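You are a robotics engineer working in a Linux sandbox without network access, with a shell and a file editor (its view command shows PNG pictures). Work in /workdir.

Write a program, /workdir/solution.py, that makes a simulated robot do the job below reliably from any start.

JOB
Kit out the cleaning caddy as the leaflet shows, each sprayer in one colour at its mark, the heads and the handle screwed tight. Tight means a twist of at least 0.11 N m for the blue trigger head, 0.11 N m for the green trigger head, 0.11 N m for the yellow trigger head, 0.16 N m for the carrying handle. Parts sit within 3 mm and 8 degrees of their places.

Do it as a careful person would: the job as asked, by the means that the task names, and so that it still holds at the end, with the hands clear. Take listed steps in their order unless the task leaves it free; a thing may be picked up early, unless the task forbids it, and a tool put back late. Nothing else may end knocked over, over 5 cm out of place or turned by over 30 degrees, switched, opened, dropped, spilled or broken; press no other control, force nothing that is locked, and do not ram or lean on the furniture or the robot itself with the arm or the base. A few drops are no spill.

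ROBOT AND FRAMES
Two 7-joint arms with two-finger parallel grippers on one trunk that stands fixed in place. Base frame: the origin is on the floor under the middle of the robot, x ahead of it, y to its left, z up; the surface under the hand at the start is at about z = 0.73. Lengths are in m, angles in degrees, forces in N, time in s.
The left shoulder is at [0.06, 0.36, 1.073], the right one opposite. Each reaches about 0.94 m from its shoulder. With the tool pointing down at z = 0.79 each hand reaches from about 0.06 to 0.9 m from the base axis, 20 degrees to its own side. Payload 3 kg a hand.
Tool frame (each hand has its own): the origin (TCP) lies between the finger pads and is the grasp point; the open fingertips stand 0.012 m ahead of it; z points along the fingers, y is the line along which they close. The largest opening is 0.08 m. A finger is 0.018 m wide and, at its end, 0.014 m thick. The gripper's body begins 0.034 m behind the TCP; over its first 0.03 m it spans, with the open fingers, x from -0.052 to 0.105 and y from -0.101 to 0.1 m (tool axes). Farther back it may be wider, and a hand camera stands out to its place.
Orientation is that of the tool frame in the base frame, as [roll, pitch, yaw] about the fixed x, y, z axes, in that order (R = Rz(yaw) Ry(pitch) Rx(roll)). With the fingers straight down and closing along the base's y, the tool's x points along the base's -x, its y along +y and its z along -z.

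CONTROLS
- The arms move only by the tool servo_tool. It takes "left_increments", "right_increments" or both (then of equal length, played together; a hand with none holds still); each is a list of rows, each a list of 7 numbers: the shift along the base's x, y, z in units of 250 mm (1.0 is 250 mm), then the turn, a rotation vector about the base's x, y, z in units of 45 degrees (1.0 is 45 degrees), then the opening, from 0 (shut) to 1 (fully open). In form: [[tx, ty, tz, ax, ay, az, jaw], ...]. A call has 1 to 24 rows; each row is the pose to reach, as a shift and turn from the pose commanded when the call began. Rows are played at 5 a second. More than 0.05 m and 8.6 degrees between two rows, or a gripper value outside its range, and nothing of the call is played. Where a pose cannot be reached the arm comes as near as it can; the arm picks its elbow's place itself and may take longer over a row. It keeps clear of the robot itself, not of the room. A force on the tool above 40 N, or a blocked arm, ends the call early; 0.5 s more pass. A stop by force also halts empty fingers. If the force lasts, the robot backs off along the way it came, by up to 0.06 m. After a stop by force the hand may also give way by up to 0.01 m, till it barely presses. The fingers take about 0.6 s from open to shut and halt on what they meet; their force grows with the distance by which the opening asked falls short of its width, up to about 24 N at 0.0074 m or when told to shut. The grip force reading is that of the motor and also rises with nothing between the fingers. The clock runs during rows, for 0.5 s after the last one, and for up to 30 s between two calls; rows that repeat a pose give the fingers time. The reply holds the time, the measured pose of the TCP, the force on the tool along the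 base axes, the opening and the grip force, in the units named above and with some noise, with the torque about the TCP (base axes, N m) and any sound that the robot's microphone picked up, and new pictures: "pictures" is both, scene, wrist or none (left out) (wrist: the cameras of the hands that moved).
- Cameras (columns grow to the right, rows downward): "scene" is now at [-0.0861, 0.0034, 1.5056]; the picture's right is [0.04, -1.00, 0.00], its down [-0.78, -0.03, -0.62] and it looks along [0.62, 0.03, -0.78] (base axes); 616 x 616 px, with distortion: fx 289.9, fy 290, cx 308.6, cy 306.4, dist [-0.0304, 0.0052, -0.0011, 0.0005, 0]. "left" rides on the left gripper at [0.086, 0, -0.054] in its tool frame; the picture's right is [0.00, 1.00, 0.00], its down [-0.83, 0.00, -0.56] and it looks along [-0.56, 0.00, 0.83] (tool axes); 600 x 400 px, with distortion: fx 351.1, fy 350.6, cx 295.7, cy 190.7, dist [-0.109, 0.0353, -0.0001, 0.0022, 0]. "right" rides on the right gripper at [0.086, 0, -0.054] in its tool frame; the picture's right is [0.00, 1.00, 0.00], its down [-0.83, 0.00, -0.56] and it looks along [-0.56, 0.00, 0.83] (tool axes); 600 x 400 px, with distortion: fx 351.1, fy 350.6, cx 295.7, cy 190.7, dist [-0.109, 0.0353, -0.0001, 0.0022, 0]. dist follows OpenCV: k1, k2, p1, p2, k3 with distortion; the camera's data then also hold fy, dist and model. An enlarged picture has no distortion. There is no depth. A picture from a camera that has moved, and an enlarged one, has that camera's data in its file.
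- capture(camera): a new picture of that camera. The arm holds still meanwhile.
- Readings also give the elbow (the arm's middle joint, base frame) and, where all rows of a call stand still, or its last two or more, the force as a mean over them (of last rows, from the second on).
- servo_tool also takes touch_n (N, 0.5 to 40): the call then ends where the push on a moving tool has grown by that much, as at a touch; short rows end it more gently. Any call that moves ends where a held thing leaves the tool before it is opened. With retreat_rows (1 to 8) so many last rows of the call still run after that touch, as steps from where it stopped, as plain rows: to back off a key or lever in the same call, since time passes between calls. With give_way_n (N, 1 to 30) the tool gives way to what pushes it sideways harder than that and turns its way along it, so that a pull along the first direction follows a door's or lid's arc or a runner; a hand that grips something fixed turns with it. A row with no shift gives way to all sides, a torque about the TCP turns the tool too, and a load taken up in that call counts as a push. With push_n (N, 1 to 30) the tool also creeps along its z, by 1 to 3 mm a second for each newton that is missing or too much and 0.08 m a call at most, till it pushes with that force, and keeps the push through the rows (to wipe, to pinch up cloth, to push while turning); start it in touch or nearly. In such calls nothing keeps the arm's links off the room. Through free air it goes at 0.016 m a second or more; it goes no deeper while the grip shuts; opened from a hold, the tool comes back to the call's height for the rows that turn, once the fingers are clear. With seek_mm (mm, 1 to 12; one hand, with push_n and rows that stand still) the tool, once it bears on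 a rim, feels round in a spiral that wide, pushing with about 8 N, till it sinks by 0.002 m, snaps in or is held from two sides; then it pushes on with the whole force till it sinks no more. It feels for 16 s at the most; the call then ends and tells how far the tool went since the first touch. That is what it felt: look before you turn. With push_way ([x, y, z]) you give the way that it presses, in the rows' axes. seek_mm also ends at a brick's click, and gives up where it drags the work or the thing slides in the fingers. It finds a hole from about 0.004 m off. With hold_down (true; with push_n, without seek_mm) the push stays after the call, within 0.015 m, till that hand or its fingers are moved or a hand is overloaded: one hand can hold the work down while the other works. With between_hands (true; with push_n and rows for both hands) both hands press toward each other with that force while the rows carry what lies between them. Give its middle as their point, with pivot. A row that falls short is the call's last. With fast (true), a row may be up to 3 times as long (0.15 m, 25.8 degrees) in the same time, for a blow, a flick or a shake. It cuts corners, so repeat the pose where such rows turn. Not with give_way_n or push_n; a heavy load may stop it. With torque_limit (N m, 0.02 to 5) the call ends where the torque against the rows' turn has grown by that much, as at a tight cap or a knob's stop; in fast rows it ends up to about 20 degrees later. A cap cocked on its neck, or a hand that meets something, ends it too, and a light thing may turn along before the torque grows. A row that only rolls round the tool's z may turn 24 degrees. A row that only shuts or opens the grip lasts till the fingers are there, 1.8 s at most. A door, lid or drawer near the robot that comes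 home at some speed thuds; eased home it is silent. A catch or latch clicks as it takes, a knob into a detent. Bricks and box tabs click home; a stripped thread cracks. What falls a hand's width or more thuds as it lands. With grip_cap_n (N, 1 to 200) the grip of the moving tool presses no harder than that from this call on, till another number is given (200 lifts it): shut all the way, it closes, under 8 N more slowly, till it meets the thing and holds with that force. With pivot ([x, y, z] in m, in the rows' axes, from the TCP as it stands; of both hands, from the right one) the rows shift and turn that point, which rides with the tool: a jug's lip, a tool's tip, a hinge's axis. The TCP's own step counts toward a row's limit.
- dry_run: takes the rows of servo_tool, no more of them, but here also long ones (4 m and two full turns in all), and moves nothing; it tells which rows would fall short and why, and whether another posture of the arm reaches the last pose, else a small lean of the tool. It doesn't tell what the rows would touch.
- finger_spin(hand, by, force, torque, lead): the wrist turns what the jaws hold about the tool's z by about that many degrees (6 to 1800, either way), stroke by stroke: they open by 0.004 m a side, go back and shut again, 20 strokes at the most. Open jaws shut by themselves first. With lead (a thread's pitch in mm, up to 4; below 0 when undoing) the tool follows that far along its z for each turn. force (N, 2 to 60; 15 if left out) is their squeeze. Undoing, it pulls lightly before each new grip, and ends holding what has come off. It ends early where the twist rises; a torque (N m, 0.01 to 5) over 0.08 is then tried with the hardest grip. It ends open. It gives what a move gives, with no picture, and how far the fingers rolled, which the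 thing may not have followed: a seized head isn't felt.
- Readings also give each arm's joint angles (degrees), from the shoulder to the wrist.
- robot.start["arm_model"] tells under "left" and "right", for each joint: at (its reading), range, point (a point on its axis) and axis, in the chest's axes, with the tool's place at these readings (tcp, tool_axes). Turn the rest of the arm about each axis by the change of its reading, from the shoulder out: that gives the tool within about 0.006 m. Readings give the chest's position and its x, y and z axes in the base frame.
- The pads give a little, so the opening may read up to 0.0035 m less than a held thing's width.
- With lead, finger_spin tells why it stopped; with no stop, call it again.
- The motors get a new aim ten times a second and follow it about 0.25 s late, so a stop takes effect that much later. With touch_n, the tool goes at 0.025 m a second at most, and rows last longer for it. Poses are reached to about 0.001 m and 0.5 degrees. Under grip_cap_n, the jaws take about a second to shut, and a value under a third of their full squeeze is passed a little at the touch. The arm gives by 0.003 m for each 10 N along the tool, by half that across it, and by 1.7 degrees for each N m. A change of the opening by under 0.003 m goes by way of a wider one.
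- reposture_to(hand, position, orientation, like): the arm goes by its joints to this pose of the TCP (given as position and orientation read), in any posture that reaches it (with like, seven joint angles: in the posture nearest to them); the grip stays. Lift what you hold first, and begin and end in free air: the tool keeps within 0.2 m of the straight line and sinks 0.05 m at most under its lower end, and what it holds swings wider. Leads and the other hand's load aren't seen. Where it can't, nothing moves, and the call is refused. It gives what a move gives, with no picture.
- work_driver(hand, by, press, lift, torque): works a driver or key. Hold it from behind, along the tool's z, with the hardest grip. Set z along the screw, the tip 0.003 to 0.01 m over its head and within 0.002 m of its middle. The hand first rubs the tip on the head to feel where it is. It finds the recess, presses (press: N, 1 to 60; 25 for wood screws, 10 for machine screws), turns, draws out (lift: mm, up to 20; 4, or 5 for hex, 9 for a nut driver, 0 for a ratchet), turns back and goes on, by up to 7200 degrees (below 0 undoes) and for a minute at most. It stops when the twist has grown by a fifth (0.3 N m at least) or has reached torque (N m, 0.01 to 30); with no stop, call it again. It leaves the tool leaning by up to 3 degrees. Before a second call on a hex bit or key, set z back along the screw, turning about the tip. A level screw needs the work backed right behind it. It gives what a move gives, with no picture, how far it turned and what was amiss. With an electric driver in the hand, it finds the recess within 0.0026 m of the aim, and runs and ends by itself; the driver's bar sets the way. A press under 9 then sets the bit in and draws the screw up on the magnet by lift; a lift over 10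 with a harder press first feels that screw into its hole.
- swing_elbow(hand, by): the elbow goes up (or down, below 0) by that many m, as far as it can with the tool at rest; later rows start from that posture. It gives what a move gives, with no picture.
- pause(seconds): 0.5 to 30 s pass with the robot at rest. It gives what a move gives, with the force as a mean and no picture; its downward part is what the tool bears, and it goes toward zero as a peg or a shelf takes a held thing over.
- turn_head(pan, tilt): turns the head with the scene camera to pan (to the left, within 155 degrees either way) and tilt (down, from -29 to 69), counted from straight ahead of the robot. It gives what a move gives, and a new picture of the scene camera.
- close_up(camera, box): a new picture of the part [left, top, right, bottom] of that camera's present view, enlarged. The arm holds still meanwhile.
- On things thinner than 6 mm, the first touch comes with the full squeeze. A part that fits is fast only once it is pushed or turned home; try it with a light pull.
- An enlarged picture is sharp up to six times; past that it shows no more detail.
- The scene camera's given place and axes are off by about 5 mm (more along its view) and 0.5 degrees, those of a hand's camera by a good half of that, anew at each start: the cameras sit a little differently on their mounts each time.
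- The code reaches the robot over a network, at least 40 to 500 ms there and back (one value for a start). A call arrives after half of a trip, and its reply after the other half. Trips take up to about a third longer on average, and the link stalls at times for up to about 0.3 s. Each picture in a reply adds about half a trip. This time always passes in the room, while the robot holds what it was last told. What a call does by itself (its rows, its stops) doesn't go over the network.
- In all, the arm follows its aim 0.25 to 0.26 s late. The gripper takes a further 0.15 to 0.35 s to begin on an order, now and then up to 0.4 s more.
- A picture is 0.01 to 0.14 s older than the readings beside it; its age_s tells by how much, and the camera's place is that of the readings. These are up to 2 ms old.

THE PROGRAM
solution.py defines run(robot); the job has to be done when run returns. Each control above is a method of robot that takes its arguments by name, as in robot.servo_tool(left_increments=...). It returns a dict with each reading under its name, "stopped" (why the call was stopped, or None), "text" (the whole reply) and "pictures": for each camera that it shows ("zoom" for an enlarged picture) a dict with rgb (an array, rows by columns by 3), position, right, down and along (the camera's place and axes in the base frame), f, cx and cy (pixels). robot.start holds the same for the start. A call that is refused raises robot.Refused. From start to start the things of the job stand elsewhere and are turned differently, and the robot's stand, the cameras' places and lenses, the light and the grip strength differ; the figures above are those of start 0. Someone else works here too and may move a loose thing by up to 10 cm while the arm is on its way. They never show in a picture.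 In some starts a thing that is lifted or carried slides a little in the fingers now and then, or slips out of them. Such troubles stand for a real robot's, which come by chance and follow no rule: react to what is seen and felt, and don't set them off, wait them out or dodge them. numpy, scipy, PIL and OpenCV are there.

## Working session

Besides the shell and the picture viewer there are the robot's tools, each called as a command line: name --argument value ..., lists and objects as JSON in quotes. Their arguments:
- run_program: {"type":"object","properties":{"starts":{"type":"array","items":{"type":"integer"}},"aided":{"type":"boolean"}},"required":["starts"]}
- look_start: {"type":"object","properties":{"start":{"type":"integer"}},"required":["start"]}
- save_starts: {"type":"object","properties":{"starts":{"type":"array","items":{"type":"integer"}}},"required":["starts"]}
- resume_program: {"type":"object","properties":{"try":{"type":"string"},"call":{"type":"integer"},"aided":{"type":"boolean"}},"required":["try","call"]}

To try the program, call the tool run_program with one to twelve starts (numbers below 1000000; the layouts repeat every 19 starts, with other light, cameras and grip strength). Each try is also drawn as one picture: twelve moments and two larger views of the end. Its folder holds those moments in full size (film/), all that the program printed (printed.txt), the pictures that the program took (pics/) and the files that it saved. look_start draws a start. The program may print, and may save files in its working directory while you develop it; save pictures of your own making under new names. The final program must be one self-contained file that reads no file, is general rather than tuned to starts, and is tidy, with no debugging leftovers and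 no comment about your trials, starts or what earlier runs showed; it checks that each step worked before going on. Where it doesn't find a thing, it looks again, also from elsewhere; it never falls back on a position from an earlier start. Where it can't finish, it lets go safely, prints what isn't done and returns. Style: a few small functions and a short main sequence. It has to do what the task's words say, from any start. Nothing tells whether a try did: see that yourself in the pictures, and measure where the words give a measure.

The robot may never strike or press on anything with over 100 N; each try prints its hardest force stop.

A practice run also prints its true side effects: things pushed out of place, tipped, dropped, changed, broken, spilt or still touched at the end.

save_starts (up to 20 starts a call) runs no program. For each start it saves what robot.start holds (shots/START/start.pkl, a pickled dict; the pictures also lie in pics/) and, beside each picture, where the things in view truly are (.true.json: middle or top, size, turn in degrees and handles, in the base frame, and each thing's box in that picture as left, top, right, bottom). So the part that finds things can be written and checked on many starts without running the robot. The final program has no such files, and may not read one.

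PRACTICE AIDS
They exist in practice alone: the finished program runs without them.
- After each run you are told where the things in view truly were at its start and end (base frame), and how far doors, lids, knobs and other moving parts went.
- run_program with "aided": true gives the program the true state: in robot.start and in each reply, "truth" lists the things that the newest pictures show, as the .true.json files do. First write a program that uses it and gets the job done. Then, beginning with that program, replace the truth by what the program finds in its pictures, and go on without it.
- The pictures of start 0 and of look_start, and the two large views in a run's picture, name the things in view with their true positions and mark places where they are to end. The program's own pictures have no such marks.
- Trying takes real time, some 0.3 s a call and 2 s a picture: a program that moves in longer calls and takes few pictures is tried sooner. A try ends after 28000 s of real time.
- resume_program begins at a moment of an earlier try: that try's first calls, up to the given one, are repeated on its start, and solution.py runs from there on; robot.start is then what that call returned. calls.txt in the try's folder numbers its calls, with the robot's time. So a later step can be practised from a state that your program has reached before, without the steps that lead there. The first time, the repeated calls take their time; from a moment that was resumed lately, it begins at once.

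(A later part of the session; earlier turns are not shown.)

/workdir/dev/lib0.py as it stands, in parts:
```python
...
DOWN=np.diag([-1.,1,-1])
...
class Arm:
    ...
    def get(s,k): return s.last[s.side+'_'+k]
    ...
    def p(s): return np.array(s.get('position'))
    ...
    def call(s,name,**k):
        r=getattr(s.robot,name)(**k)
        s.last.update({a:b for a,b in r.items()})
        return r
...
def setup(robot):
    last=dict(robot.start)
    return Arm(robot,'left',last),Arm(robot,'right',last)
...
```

run_program --starts '[0]' --aided true

```text
start 0: the program ran to its end; ended at 231 s after 149 calls; force stops 1, the hardest at 40 N; side effects: none; picture: runs/005_start0/film.png
truly, at the start (base frame, m): cleaning caddy middle [0.585, -0.007, 0.751], turned -90.0 degrees; blue-banded bottle middle [0.698, 0.273, 0.782], turned -62.0 degrees; blue neck ring middle [0.463, 0.136, 0.734], turned 170.0 degrees; dip tube middle [0.558, 0.411, 0.797], turned -87.0 degrees; green-banded bottle middle [0.445, 0.044, 0.782], turned -3.0 degrees; green neck ring middle [0.433, 0.343, 0.734], turned 123.0 degrees; dip tube middle [0.561, 0.361, 0.797], turned -87.0 degrees; yellow-banded bottle middle [0.534, 0.205, 0.782], turned -99.0 degrees; yellow neck ring middle [0.375, 0.011, 0.734], turned 55.0 degrees; dip tube middle [0.563, 0.311, 0.797], turned -87.0 degrees; pumice block middle [0.596, -0.364, 0.748], turned 96.0 degrees; round scrubbing brush middle [0.727, -0.06, 0.76], turned 53.0 degrees; small orange funnel middle [0.44, -0.086, 0.759], turned -18.0 degrees; blue trigger head middle [0.441, -0.269, 0.756], turned -82.0 degrees; green trigger head middle [0.524, -0.42, 0.756], turned -71.0 degrees; yellow trigger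 head middle [0.527, -0.291, 0.756], turned -58.0 degrees
truly, at the end (base frame, m): cleaning caddy middle [0.585, -0.007, 0.751], turned -90.0 degrees; blue-banded bottle middle [0.626, 0.094, 0.79], turned -90.0 degrees; blue neck ring middle [0.626, 0.094, 0.82], turned 171.0 degrees; dip tube middle [0.56, 0.41, 0.797], turned -75.0 degrees; green-banded bottle middle [0.625, -0.006, 0.79], turned 0.0 degrees; green neck ring middle [0.625, -0.006, 0.82], turned 120.0 degrees; dip tube middle [0.588, 0.053, 0.763], turned -126.0 degrees; yellow-banded bottle middle [0.537, -0.118, 0.783], turned -13.0 degrees; yellow neck ring middle [0.626, -0.106, 0.742], turned 56.0 degrees; dip tube middle [0.578, -0.234, 0.738], turned 157.0 degrees; pumice block middle [0.596, -0.364, 0.748], turned 96.0 degrees; round scrubbing brush middle [0.727, -0.06, 0.76], turned 53.0 degrees; small orange funnel middle [0.44, -0.086, 0.759], turned -18.0 degrees; blue trigger head middle [0.441, -0.269, 0.756], turned -82.0 degrees; green trigger head middle [0.524, -0.42, 0.756], turned -71.0 degrees; yellow trigger head middle [0.527, -0.291, 0.756], turned -58.0 degrees
2, -179.6] F [0.2, 0.0, -0.1] T [-0.04, 0.01, 0.02] open 0.0221 gf 23.7
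   >> ['stops so far: 1, the hardest at 40 N']
   >> ['stops so far: 1, the hardest at 40 N']
above left t 187.5 p [0.625, -0.0076, 0.9588] o [-179.8, 0.1, 179.7] F [0.3, 0.2, 0.3] T [0.03, 0.02, 0.04] open 0.0221 gf 24.4
down left t 194.6 p [0.6241, -0.0077, 0.8549] o [179.7, 0.0, 179.8] F [-0.1, -0.7, 0.7] T [0.0, 0.04, -0.03] open 0.0221 gf 24.6
   >> ['stops so far: 1, the hardest at 40 N']
   dz mm [-0.79847692 -0.45093858 -4.6       ]
open left t 196.5 p [0.624, -0.0087, 0.8546] o [179.7, 0.0, -179.7] F [0.0, -0.2, 0.7] T [-0.03, 0.03, -0.04] open 0.024 gf 1.0
[{'name': 'dip tube', 'centre': [0.561, 0.41, 0.797], 'size': [0.025, 0.025, 0.102], 'yaw': -75.0, 'tilt': 0, 'foot_top_z': [0.746, 0.848]}, {'name': 'dip tube', 'centre': [0.626, -0.006, 0.949], 'size': [0.025, 0.025, 0.102], 'yaw': -75.0, 'tilt': 1, 'foot_top_z': [0.898, 1.0]}, {'name': 'dip tube', 'centre': [0.564, 0.312, 0.797], 'size': [0.025, 0.025, 0.102], 'yaw': -88.0, 'tilt': 0, 'foot_top_z': [0.746, 0.848]}]
at left t 205.5 p [0.5635, 0.3112, 0.8491] o [180.0, 0.1, -180.0] F [-0.3, 0.4, 0.0] T [0.0, 0.01, 0.0] open 0.0369 gf 0.1
grip left t 207.3 p [0.5635, 0.3111, 0.8492] o [179.6, 0.1, -180.0] F [-0.3, -0.5, 0.3] T [0.01, 0.0, -0.02] open 0.0222 gf 24.2
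   >> ['stops so far: 1, the hardest at 40 N']
up left t 209.4 p [0.5612, 0.3108, 0.9992] o [179.6, 0.0, -180.0] F [0.4, -0.7, -0.7] T [-0.02, 0.03, -0.04] open 0.0222 gf 23.5
   >> ['stops so far: 1, the hardest at 40 N']
   >> ['stops so far: 1, the hardest at 40 N']
above left t 215.2 p [0.6241, -0.1077, 0.9602] o [179.8, -0.1, -179.8] F [-0.3, -0.2, 0.5] T [0.0, 0.01, 0.01] open 0.0108 gf 24.0
down left t 222.3 p [0.6236, -0.1078, 0.8586] o [179.9, 0.0, -179.9] F [-0.9, -0.6, -0.3] T [-0.02, -0.02, 0.0] open 0.0108 gf 24.0
   >> ['stops so far: 1, the hardest at 40 N']
   dz mm [-0.42582337 -0.55474627 -0.9       ]
open left t 224.1 p [0.6236, -0.1076, 0.8587] o [-179.6, 0.0, -179.9] F [0.8, 0.0, 0.1] T [-0.02, 0.0, 0.05] open 0.0239 gf 0.1
[{'name': 'dip tube', 'centre': [0.56, 0.41, 0.797], 'size': [0.025, 0.025, 0.102], 'yaw': -75.0, 'tilt': 0, 'foot_top_z': [0.746, 0.848]}, {'name': 'dip tube', 'centre': [0.588, 0.053, 0.763], 'size': [0.025, 0.025, 0.102], 'yaw': -126.0, 'tilt': 90, 'foot_top_z': [0.748, 0.778]}, {'name': 'dip tube', 'centre': [0.578, -0.234, 0.738], 'size': [0.025, 0.025, 0.102], 'yaw': 157.0, 'tilt': 84, 'foot_top_z': [0.715, 0.761]}]
```

```bash
cd /workdir; grep -v "stops so far: 1, the hardest at 40 N'\]$" runs/005_start0/printed.txt | cut -c1-260 | sed 's/ left t / /'
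```

```text
at 9.5 p [0.697, 0.2721, 0.8202] o [-179.9, 0.1, -152.0] F [0.0, -0.7, -0.5] T [-0.01, 0.02, 0.0] open 0.0519 gf 0.0
grip 11.2 p [0.697, 0.2722, 0.8205] o [-179.9, 0.1, -152.0] F [0.3, -0.4, 0.2] T [0.0, 0.0, -0.02] open 0.0256 gf 23.8
up 13.5 p [0.6972, 0.2741, 0.9999] o [-179.9, 0.1, -152.0] F [-0.6, 0.4, -1.0] T [0.0, 0.02, 0.0] open 0.0256 gf 23.8
above 18.9 p [0.6255, 0.0922, 0.8607] o [179.9, 0.0, 179.2] F [0.1, 0.4, 0.1] T [-0.02, 0.03, 0.0] open 0.0256 gf 23.7
STOP stopped in row 5 (left hand): the force on the tool changed by as much as was asked; the commanded pose now lies on the row's line, as far along as the tool got
down 21.2 p [0.6279, 0.0924, 0.8497] o [179.8, 0.0, 179.2] F [0.4, 0.2, -0.2] T [-0.03, 0.04, 0.03] open 0.0256 gf 24.1
   >> ["stopped in row 5 (left hand): the force on the tool changed by as much as was asked; the commanded pose now lies on the row's line, as far along as the tool got"]
   dz mm [ 2.12886953 -0.34713089 19.7       ]
open 23.0 p [0.6278, 0.0925, 0.8497] o [-179.7, 0.0, 179.2] F [-0.8, 0.2, 0.0] T [0.0, -0.01, -0.02] open 0.0391 gf 0.1
[{'name': 'blue-banded bottle', 'centre': [0.626, 0.094, 0.79], 'size': [0.044, 0.044, 0.104], 'yaw': -90.0, 'tilt': 0, 'foot_top_z': [0.738, 0.842]}]
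at 32.8 p [0.4448, 0.0436, 0.8206] o [179.7, -0.1, 176.8] F [0.9, -1.2, -0.7] T [-0.02, -0.01, 0.0] open 0.0517 gf 0.1
grip 34.6 p [0.4448, 0.0436, 0.8207] o [179.8, -0.1, 176.9] F [0.2, 0.0, -0.6] T [0.04, 0.0, 0.0] open 0.0261 gf 23.9
up 36.8 p [0.4466, 0.0441, 0.9996] o [179.8, -0.1, 176.9] F [1.1, 0.5, -0.8] T [0.04, 0.02, 0.0] open 0.0261 gf 23.9
above 41.9 p [0.6246, -0.0074, 0.8604] o [-179.9, -0.1, 179.4] F [0.1, -0.2, -0.4] T [0.01, 0.0, -0.03] open 0.0261 gf 23.8
STOP stopped in row 6 (left hand): the force on the tool changed by as much as was asked; the commanded pose now lies on the row's line, as far along as the tool got
down 44.3 p [0.6224, -0.0065, 0.846] o [179.9, 0.4, 179.4] F [0.6, -0.1, -0.1] T [0.02, 0.02, -0.03] open 0.0261 gf 24.4
   >> ["stopped in row 6 (left hand): the force on the tool changed by as much as was asked; the commanded pose now lies on the row's line, as far along as the tool got"]
   dz mm [-2.49847692  0.74906142 16.        ]
open 46.2 p [0.6225, -0.0065, 0.8459] o [179.9, 0.3, 179.5] F [0.6, 0.3, -0.2] T [0.01, 0.03, 0.01] open 0.0389 gf 0.1
[{'name': 'green-banded bottle', 'centre': [0.636, -0.007, 0.799], 'size': [0.044, 0.044, 0.104], 'yaw': 0.0, 'tilt': 16, 'foot_top_z': [0.743, 0.855]}]
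at 54.6 p [0.5336, 0.2035, 0.8193] o [-180.0, 0.2, 170.9] F [0.0, -0.8, 0.0] T [-0.02, 0.01, -0.01] open 0.0516 gf 0.0
grip 56.3 p [0.5335, 0.2035, 0.8194] o [-180.0, 0.2, 171.0] F [0.2, -0.8, -0.9] T [0.02, 0.02, 0.02] open 0.0399 gf 24.0
up 58.5 p [0.5344, 0.204, 0.9995] o [-179.9, 0.1, 171.0] F [-0.6, 0.7, -1.1] T [0.03, 0.0, -0.01] open 0.0399 gf 23.8
STOP stopped in row 9 (left hand): the held thing left the tool; the commanded pose is now the measured one
   >> ['stopped in row 9 (left hand): the held thing left the tool; the commanded pose is now the measured one']
above 64.4 p [0.6245, -0.1068, 0.8601] o [179.7, 0.1, 179.8] F [-0.8, -0.2, -0.7] T [0.0, 0.01, 0.01] open 0.0001 gf 19.1
STOP stopped in row 5 (left hand): the force on the tool changed by as much as was asked; the commanded pose now lies on the row's line, as far along as the tool got
down 66.6 p [0.6244, -0.1067, 0.8503] o [-179.5, -0.3, 179.8] F [-0.8, 0.7, 0.8] T [-0.05, 0.03, 0.03] open 0.0001 gf 18.8
   >> ["stopped in row 5 (left hand): the force on the tool changed by as much as was asked; the commanded pose now lies on the row's line, as far along as the tool got"]
   dz mm [ 0.37417663  0.54525373 20.3       ]
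open 68.6 p [0.6241, -0.1068, 0.8508] o [-179.9, -0.3, 179.8] F [0.3, 0.7, 1.6] T [-0.14, -0.02, -0.04] open 0.0388 gf 0.0
[{'name': 'yellow-banded bottle', 'centre': [0.547, -0.12, 0.784], 'size': [0.044, 0.044, 0.104], 'yaw': -8.0, 'tilt': 100, 'foot_top_z': [0.745, 0.823]}]
at 77.7 p [0.4639, 0.1351, 0.7432] o [-179.8, 0.2, 179.8] F [-0.2, 0.3, -0.1] T [-0.04, -0.02, -0.02] open 0.0619 gf 0.0
grip 79.5 p [0.464, 0.135, 0.7433] o [-179.8, 0.2, 179.8] F [-0.4, -0.6, 0.2] T [0.02, 0.0, 0.03] open 0.0369 gf 23.6
up 82.2 p [0.4635, 0.1351, 1.0015] o [-179.8, 0.2, 179.7] F [-0.1, 0.3, -0.7] T [-0.02, -0.01, -0.03] open 0.0369 gf 24.1
above 87.4 p [0.6261, 0.0926, 0.8654] o [179.9, 0.1, 179.8] F [-0.5, 0.6, 0.1] T [0.01, 0.03, -0.01] open 0.0369 gf 24.3
down 90.7 p [0.6263, 0.0937, 0.8294] o [-180.0, 0.2, -179.7] F [0.3, 0.6, 3.4] T [-0.07, 0.05, -0.02] open 0.0369 gf 23.8
   dz mm [ 0.52886953  0.95286911 -0.1       ]
open 92.3 p [0.6259, 0.0939, 0.8274] o [-179.9, 0.0, -179.7] F [-0.5, -0.3, -0.3] T [-0.02, 0.0, -0.03] open 0.049 gf 0.0
[{'name': 'blue neck ring', 'centre': [0.625, 0.094, 0.82], 'size': [0.037, 0.037, 0.008], 'yaw': 171.0, 'tilt': 0, 'foot_top_z': [0.816, 0.824]}]
at 101.9 p [0.4339, 0.3433, 0.7433] o [180.0, 0.0, -179.9] F [0.5, 1.0, 0.4] T [-0.01, 0.01, 0.0] open 0.0623 gf 0.1
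grip 103.9 p [0.4339, 0.3433, 0.7434] o [180.0, 0.0, -179.9] F [0.3, 0.6, -0.9] T [-0.01, -0.02, -0.05] open 0.0362 gf 23.9
up 106.5 p [0.4335, 0.3409, 0.9985] o [180.0, 0.3, -179.8] F [0.3, 0.3, -0.3] T [-0.01, -0.01, 0.0] open 0.0362 gf 23.9
above 112.7 p [0.6249, -0.0068, 0.8652] o [-179.8, 0.0, 179.9] F [-0.8, 0.1, 1.4] T [0.01, -0.02, 0.01] open 0.0359 gf 23.1
STOP stopped in row 2 (left hand): the force on the tool changed by as much as was asked; the commanded pose now lies on the row's line, as far along as the tool got
down 114.4 p [0.6248, -0.0076, 0.8644] o [-179.8, -0.1, 179.9] F [-0.3, 0.4, 0.3] T [0.0, -0.03, -0.02] open 0.0359 gf 23.4
   >> ["stopped in row 2 (left hand): the force on the tool changed by as much as was asked; the commanded pose now lies on the row's line, as far along as the tool got"]
   dz mm [-0.09847692 -0.35093858 34.9       ]
open 116.2 p [0.6248, -0.0076, 0.8646] o [179.7, -0.1, 179.9] F [-0.1, 0.2, 0.4] T [-0.02, 0.01, 0.04] open 0.0491 gf 0.0
[{'name': 'green neck ring', 'centre': [0.625, -0.006, 0.82], 'size': [0.037, 0.037, 0.008], 'yaw': 120.0, 'tilt': 0, 'foot_top_z': [0.816, 0.824]}]
at 125.8 p [0.3758, 0.0106, 0.7431] o [179.9, 0.2, -179.7] F [0.0, 0.5, -0.6] T [0.01, 0.02, 0.0] open 0.0622 gf 0.1
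grip 128.1 p [0.3757, 0.0106, 0.7431] o [179.9, 0.2, -179.7] F [-0.7, 0.5, 0.3] T [-0.03, 0.0, -0.02] open 0.0366 gf 23.8
up 130.7 p [0.3741, 0.0099, 0.9991] o [179.8, 0.1, -179.7] F [1.0, 1.2, -0.6] T [0.02, 0.04, -0.03] open 0.0366 gf 23.7
above 136.5 p [0.6249, -0.1072, 0.8659] o [-179.9, 0.1, -179.6] F [0.3, -0.1, 0.0] T [-0.01, -0.01, -0.02] open 0.0366 gf 24.2
STOP stopped in row 6 (left hand): the force on the tool changed by as much as was asked; the commanded pose now lies on the row's line, as far along as the tool got
down 139.0 p [0.6265, -0.1072, 0.8504] o [-179.8, 0.1, 179.9] F [0.0, -0.1, 1.6] T [-0.16, -0.05, 0.05] open 0.0366 gf 24.2
   >> ["stopped in row 6 (left hand): the force on the tool changed by as much as was asked; the commanded pose now lies on the row's line, as far along as the tool got"]
   dz mm [ 2.47417663  0.04525373 20.9       ]
open 140.7 p [0.6261, -0.1069, 0.8507] o [180.0, 0.0, 180.0] F [-0.2, 0.4, 2.0] T [-0.2, -0.01, 0.06] open 0.0485 gf 0.0
[{'name': 'yellow neck ring', 'centre': [0.626, -0.106, 0.742], 'size': [0.037, 0.037, 0.008], 'yaw': 56.0, 'tilt': 0, 'foot_top_z': [0.738, 0.746]}]
at 151.5 p [0.5588, 0.4104, 0.8484] o [-179.8, 0.3, 180.0] F [0.6, 0.3, 1.9] T [0.05, 0.03, 0.0] open 0.0367 gf 0.2
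STOP stopped in row 1 (left hand): the force on the tool passed its limit at 40 N (the readings are from after the stop); the commanded pose is now the measured one
grip 152.8 p [0.5585, 0.4102, 0.8485] o [-179.9, 0.4, -179.9] F [1.0, -0.7, 1.1] T [0.0, 0.01, -0.02] open 0.0268 gf 2.0
   >> ['stops so far: 1, the hardest at 40 N', 'stopped in row 1 (left hand): the force on the tool passed its limit at 40 N (the readings are from after the stop); the commanded pose is now the measured one']
up 154.8 p [0.5578, 0.412, 1.0005] o [-179.9, 0.5, -179.9] F [0.9, -0.3, -0.4] T [-0.01, 0.02, 0.02] open 0.0 gf 19.1
above 160.2 p [0.6249, 0.0928, 0.9597] o [179.8, 0.0, -179.6] F [0.5, 0.5, 0.0] T [-0.01, 0.01, -0.01] open 0.0 gf 18.1
down 167.4 p [0.6254, 0.0927, 0.8584] o [179.8, 0.1, 179.9] F [0.2, 0.5, 1.0] T [0.02, 0.01, 0.0] open 0.0 gf 18.9
   dz mm [-0.37113047 -0.04713089 -1.1       ]
open 169.2 p [0.6254, 0.0927, 0.8585] o [179.8, 0.1, 179.9] F [-0.5, -0.3, 0.3] T [0.01, -0.01, -0.03] open 0.0242 gf 0.1
[{'name': 'dip tube', 'centre': [0.561, 0.41, 0.797], 'size': [0.025, 0.025, 0.102], 'yaw': -75.0, 'tilt': 0, 'foot_top_z': [0.746, 0.848]}, {'name': 'dip tube', 'centre': [0.562, 0.361, 0.797], 'size': [0.025, 0.025, 0.102], 'yaw': -88.0, 'tilt': 0, 'foot_top
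at 177.8 p [0.5614, 0.361, 0.8499] o [179.9, -0.2, 179.9] F [-0.3, 0.0, -0.2] T [-0.03, 0.05, 0.0] open 0.0372 gf 0.0
grip 179.6 p [0.5613, 0.361, 0.8499] o [179.9, -0.1, -179.6] F [-0.2, 0.5, 0.2] T [0.02, -0.03, -0.02] open 0.0221 gf 24.2
up 181.7 p [0.5611, 0.3596, 1.0004] o [179.9, -0.2, -179.6] F [0.2, 0.0, -0.1] T [-0.04, 0.01, 0.02] open 0.0221 gf 23.7
above 187.5 p [0.625, -0.0076, 0.9588] o [-179.8, 0.1, 179.7] F [0.3, 0.2, 0.3] T [0.03, 0.02, 0.04] open 0.0221 gf 24.4
down 194.6 p [0.6241, -0.0077, 0.8549] o [179.7, 0.0, 179.8] F [-0.1, -0.7, 0.7] T [0.0, 0.04, -0.03] open 0.0221 gf 24.6
   dz mm [-0.79847692 -0.45093858 -4.6       ]
open 196.5 p [0.624, -0.0087, 0.8546] o [179.7, 0.0, -179.7] F [0.0, -0.2, 0.7] T [-0.03, 0.03, -0.04] open 0.024 gf 1.0
[{'name': 'dip tube', 'centre': [0.561, 0.41, 0.797], 'size': [0.025, 0.025, 0.102], 'yaw': -75.0, 'tilt': 0, 'foot_top_z': [0.746, 0.848]}, {'name': 'dip tube', 'centre': [0.626, -0.006, 0.949], 'size': [0.025, 0.025, 0.102], 'yaw': -75.0, 'tilt': 1, 'foot_to
at 205.5 p [0.5635, 0.3112, 0.8491] o [180.0, 0.1, -180.0] F [-0.3, 0.4, 0.0] T [0.0, 0.01, 0.0] open 0.0369 gf 0.1
grip 207.3 p [0.5635, 0.3111, 0.8492] o [179.6, 0.1, -180.0] F [-0.3, -0.5, 0.3] T [0.01, 0.0, -0.02] open 0.0222 gf 24.2
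up 209.4 p [0.5612, 0.3108, 0.9992] o [179.6, 0.0, -180.0] F [0.4, -0.7, -0.7] T [-0.02, 0.03, -0.04] open 0.0222 gf 23.5
above 215.2 p [0.6241, -0.1077, 0.9602] o [179.8, -0.1, -179.8] F [-0.3, -0.2, 0.5] T [0.0, 0.01, 0.01] open 0.0108 gf 24.0
down 222.3 p [0.6236, -0.1078, 0.8586] o [179.9, 0.0, -179.9] F [-0.9, -0.6, -0.3] T [-0.02, -0.02, 0.0] open 0.0108 gf 24.0
   dz mm [-0.42582337 -0.55474627 -0.9       ]
open 224.1 p [0.6236, -0.1076, 0.8587] o [-179.6, 0.0, -179.9] F [0.8, 0.0, 0.1] T [-0.02, 0.0, 0.05] open 0.0239 gf 0.1
[{'name': 'dip tube', 'centre': [0.56, 0.41, 0.797], 'size': [0.025, 0.025, 0.102], 'yaw': -75.0, 'tilt': 0, 'foot_top_z': [0.746, 0.848]}, {'name': 'dip tube', 'centre': [0.588, 0.053, 0.763], 'size': [0.025, 0.025, 0.102], 'yaw': -126.0, 'tilt': 90, 'foot_to
```

View /workdir/runs/005_start0/film.png

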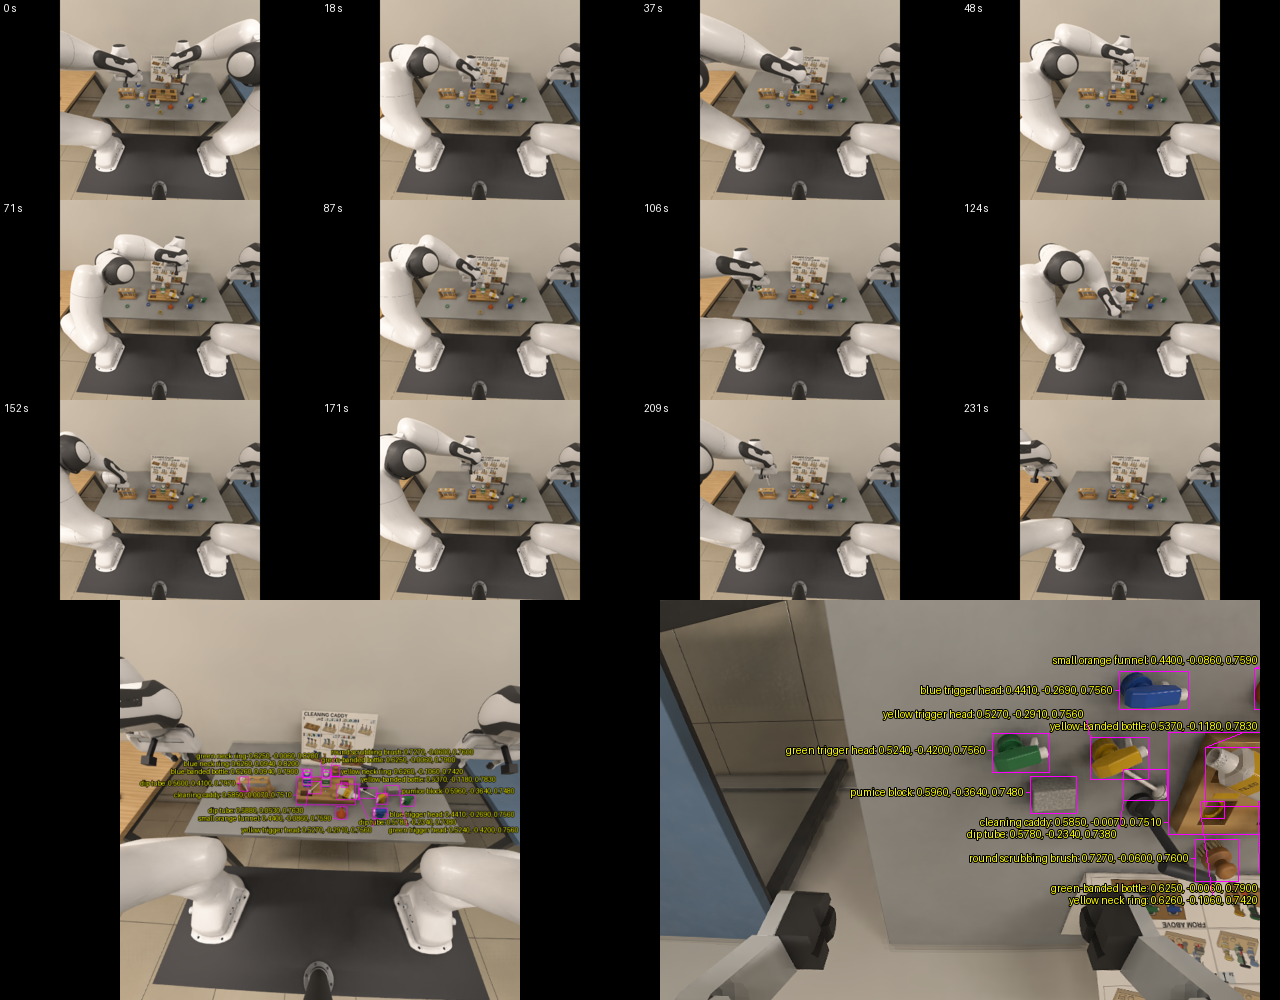

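```bash
cd /workdir; cat > dev/e3.py <<'E'
def run(robot):
    L,R=setup(robot)
    cmd=L.p.copy(); 
    def go(d,n=1,hold=0,tag='',**k):
        nonlocal cmd
        d=np.array(d,float); rows=[[*(d*(i+1)/n/0.25),0,0,0,1] for i in range(n)]; rows+=[rows[-1]]*hold
        t=time.time()
        r=L.call('servo_tool',left_increments=rows,pictures='none',**k); cmd=cmd+d
        print(tag,(d*1000).round(1),n,hold,k,'err',((L.p-cmd)*1000).round(1),Rot.from_matrix(L.R@DOWN.T).as_rotvec(degrees=True).round(1),r['clock'],L.get('elbow'),r['stopped'] or '',round(time.time()-t,2))
    go([0.13,-0.13,-0.12],6)
    go([0,0,0]);go([0,0,0]);go([0,0,0],1,5)
    r=L.call('pause',seconds=2); print('pause',((L.p-cmd)*1000).round(1))
    for i in range(3): go([0,0,-0.01],2)
    go([0,0,0]);
    for i in range(3): go([0,0,0.01],2)
    for i in range(4): go([0.001,0,0],1)
    for i in range(4): go([-0.001,0,0],1)
    for i in range(4): go([0,0.001,0],1)
    for i in range(4): go([0,-0.001,0],1)
    for i in range(3): go([0,0,-0.01],3,touch_n=5)
    go([0,0,0.03],1)
    go([0,0,-0.03],8,touch_n=5)
    go([0,0,0.15],4)
    go([0,0,-0.15],4)
    go([0,0,0],1)
    go([-0.2,0.1,0.1],6)
    go([0,0,-0.1],3)
    go([0,0,0],1)
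    go([0,0,0],1)
    print(robot.dry_run(left_increments=[[2.2,0,0,0,0,0,1],[0,0,0,0,0,4,1]]))
    print(robot.dry_run(left_increments=[[0.2,0,0,0,0,0,1],[0,0,0,0,0,-4,1]]))
E
cat dev/lib0.py dev/e3.py > solution.py
```

```text
(no output)
```

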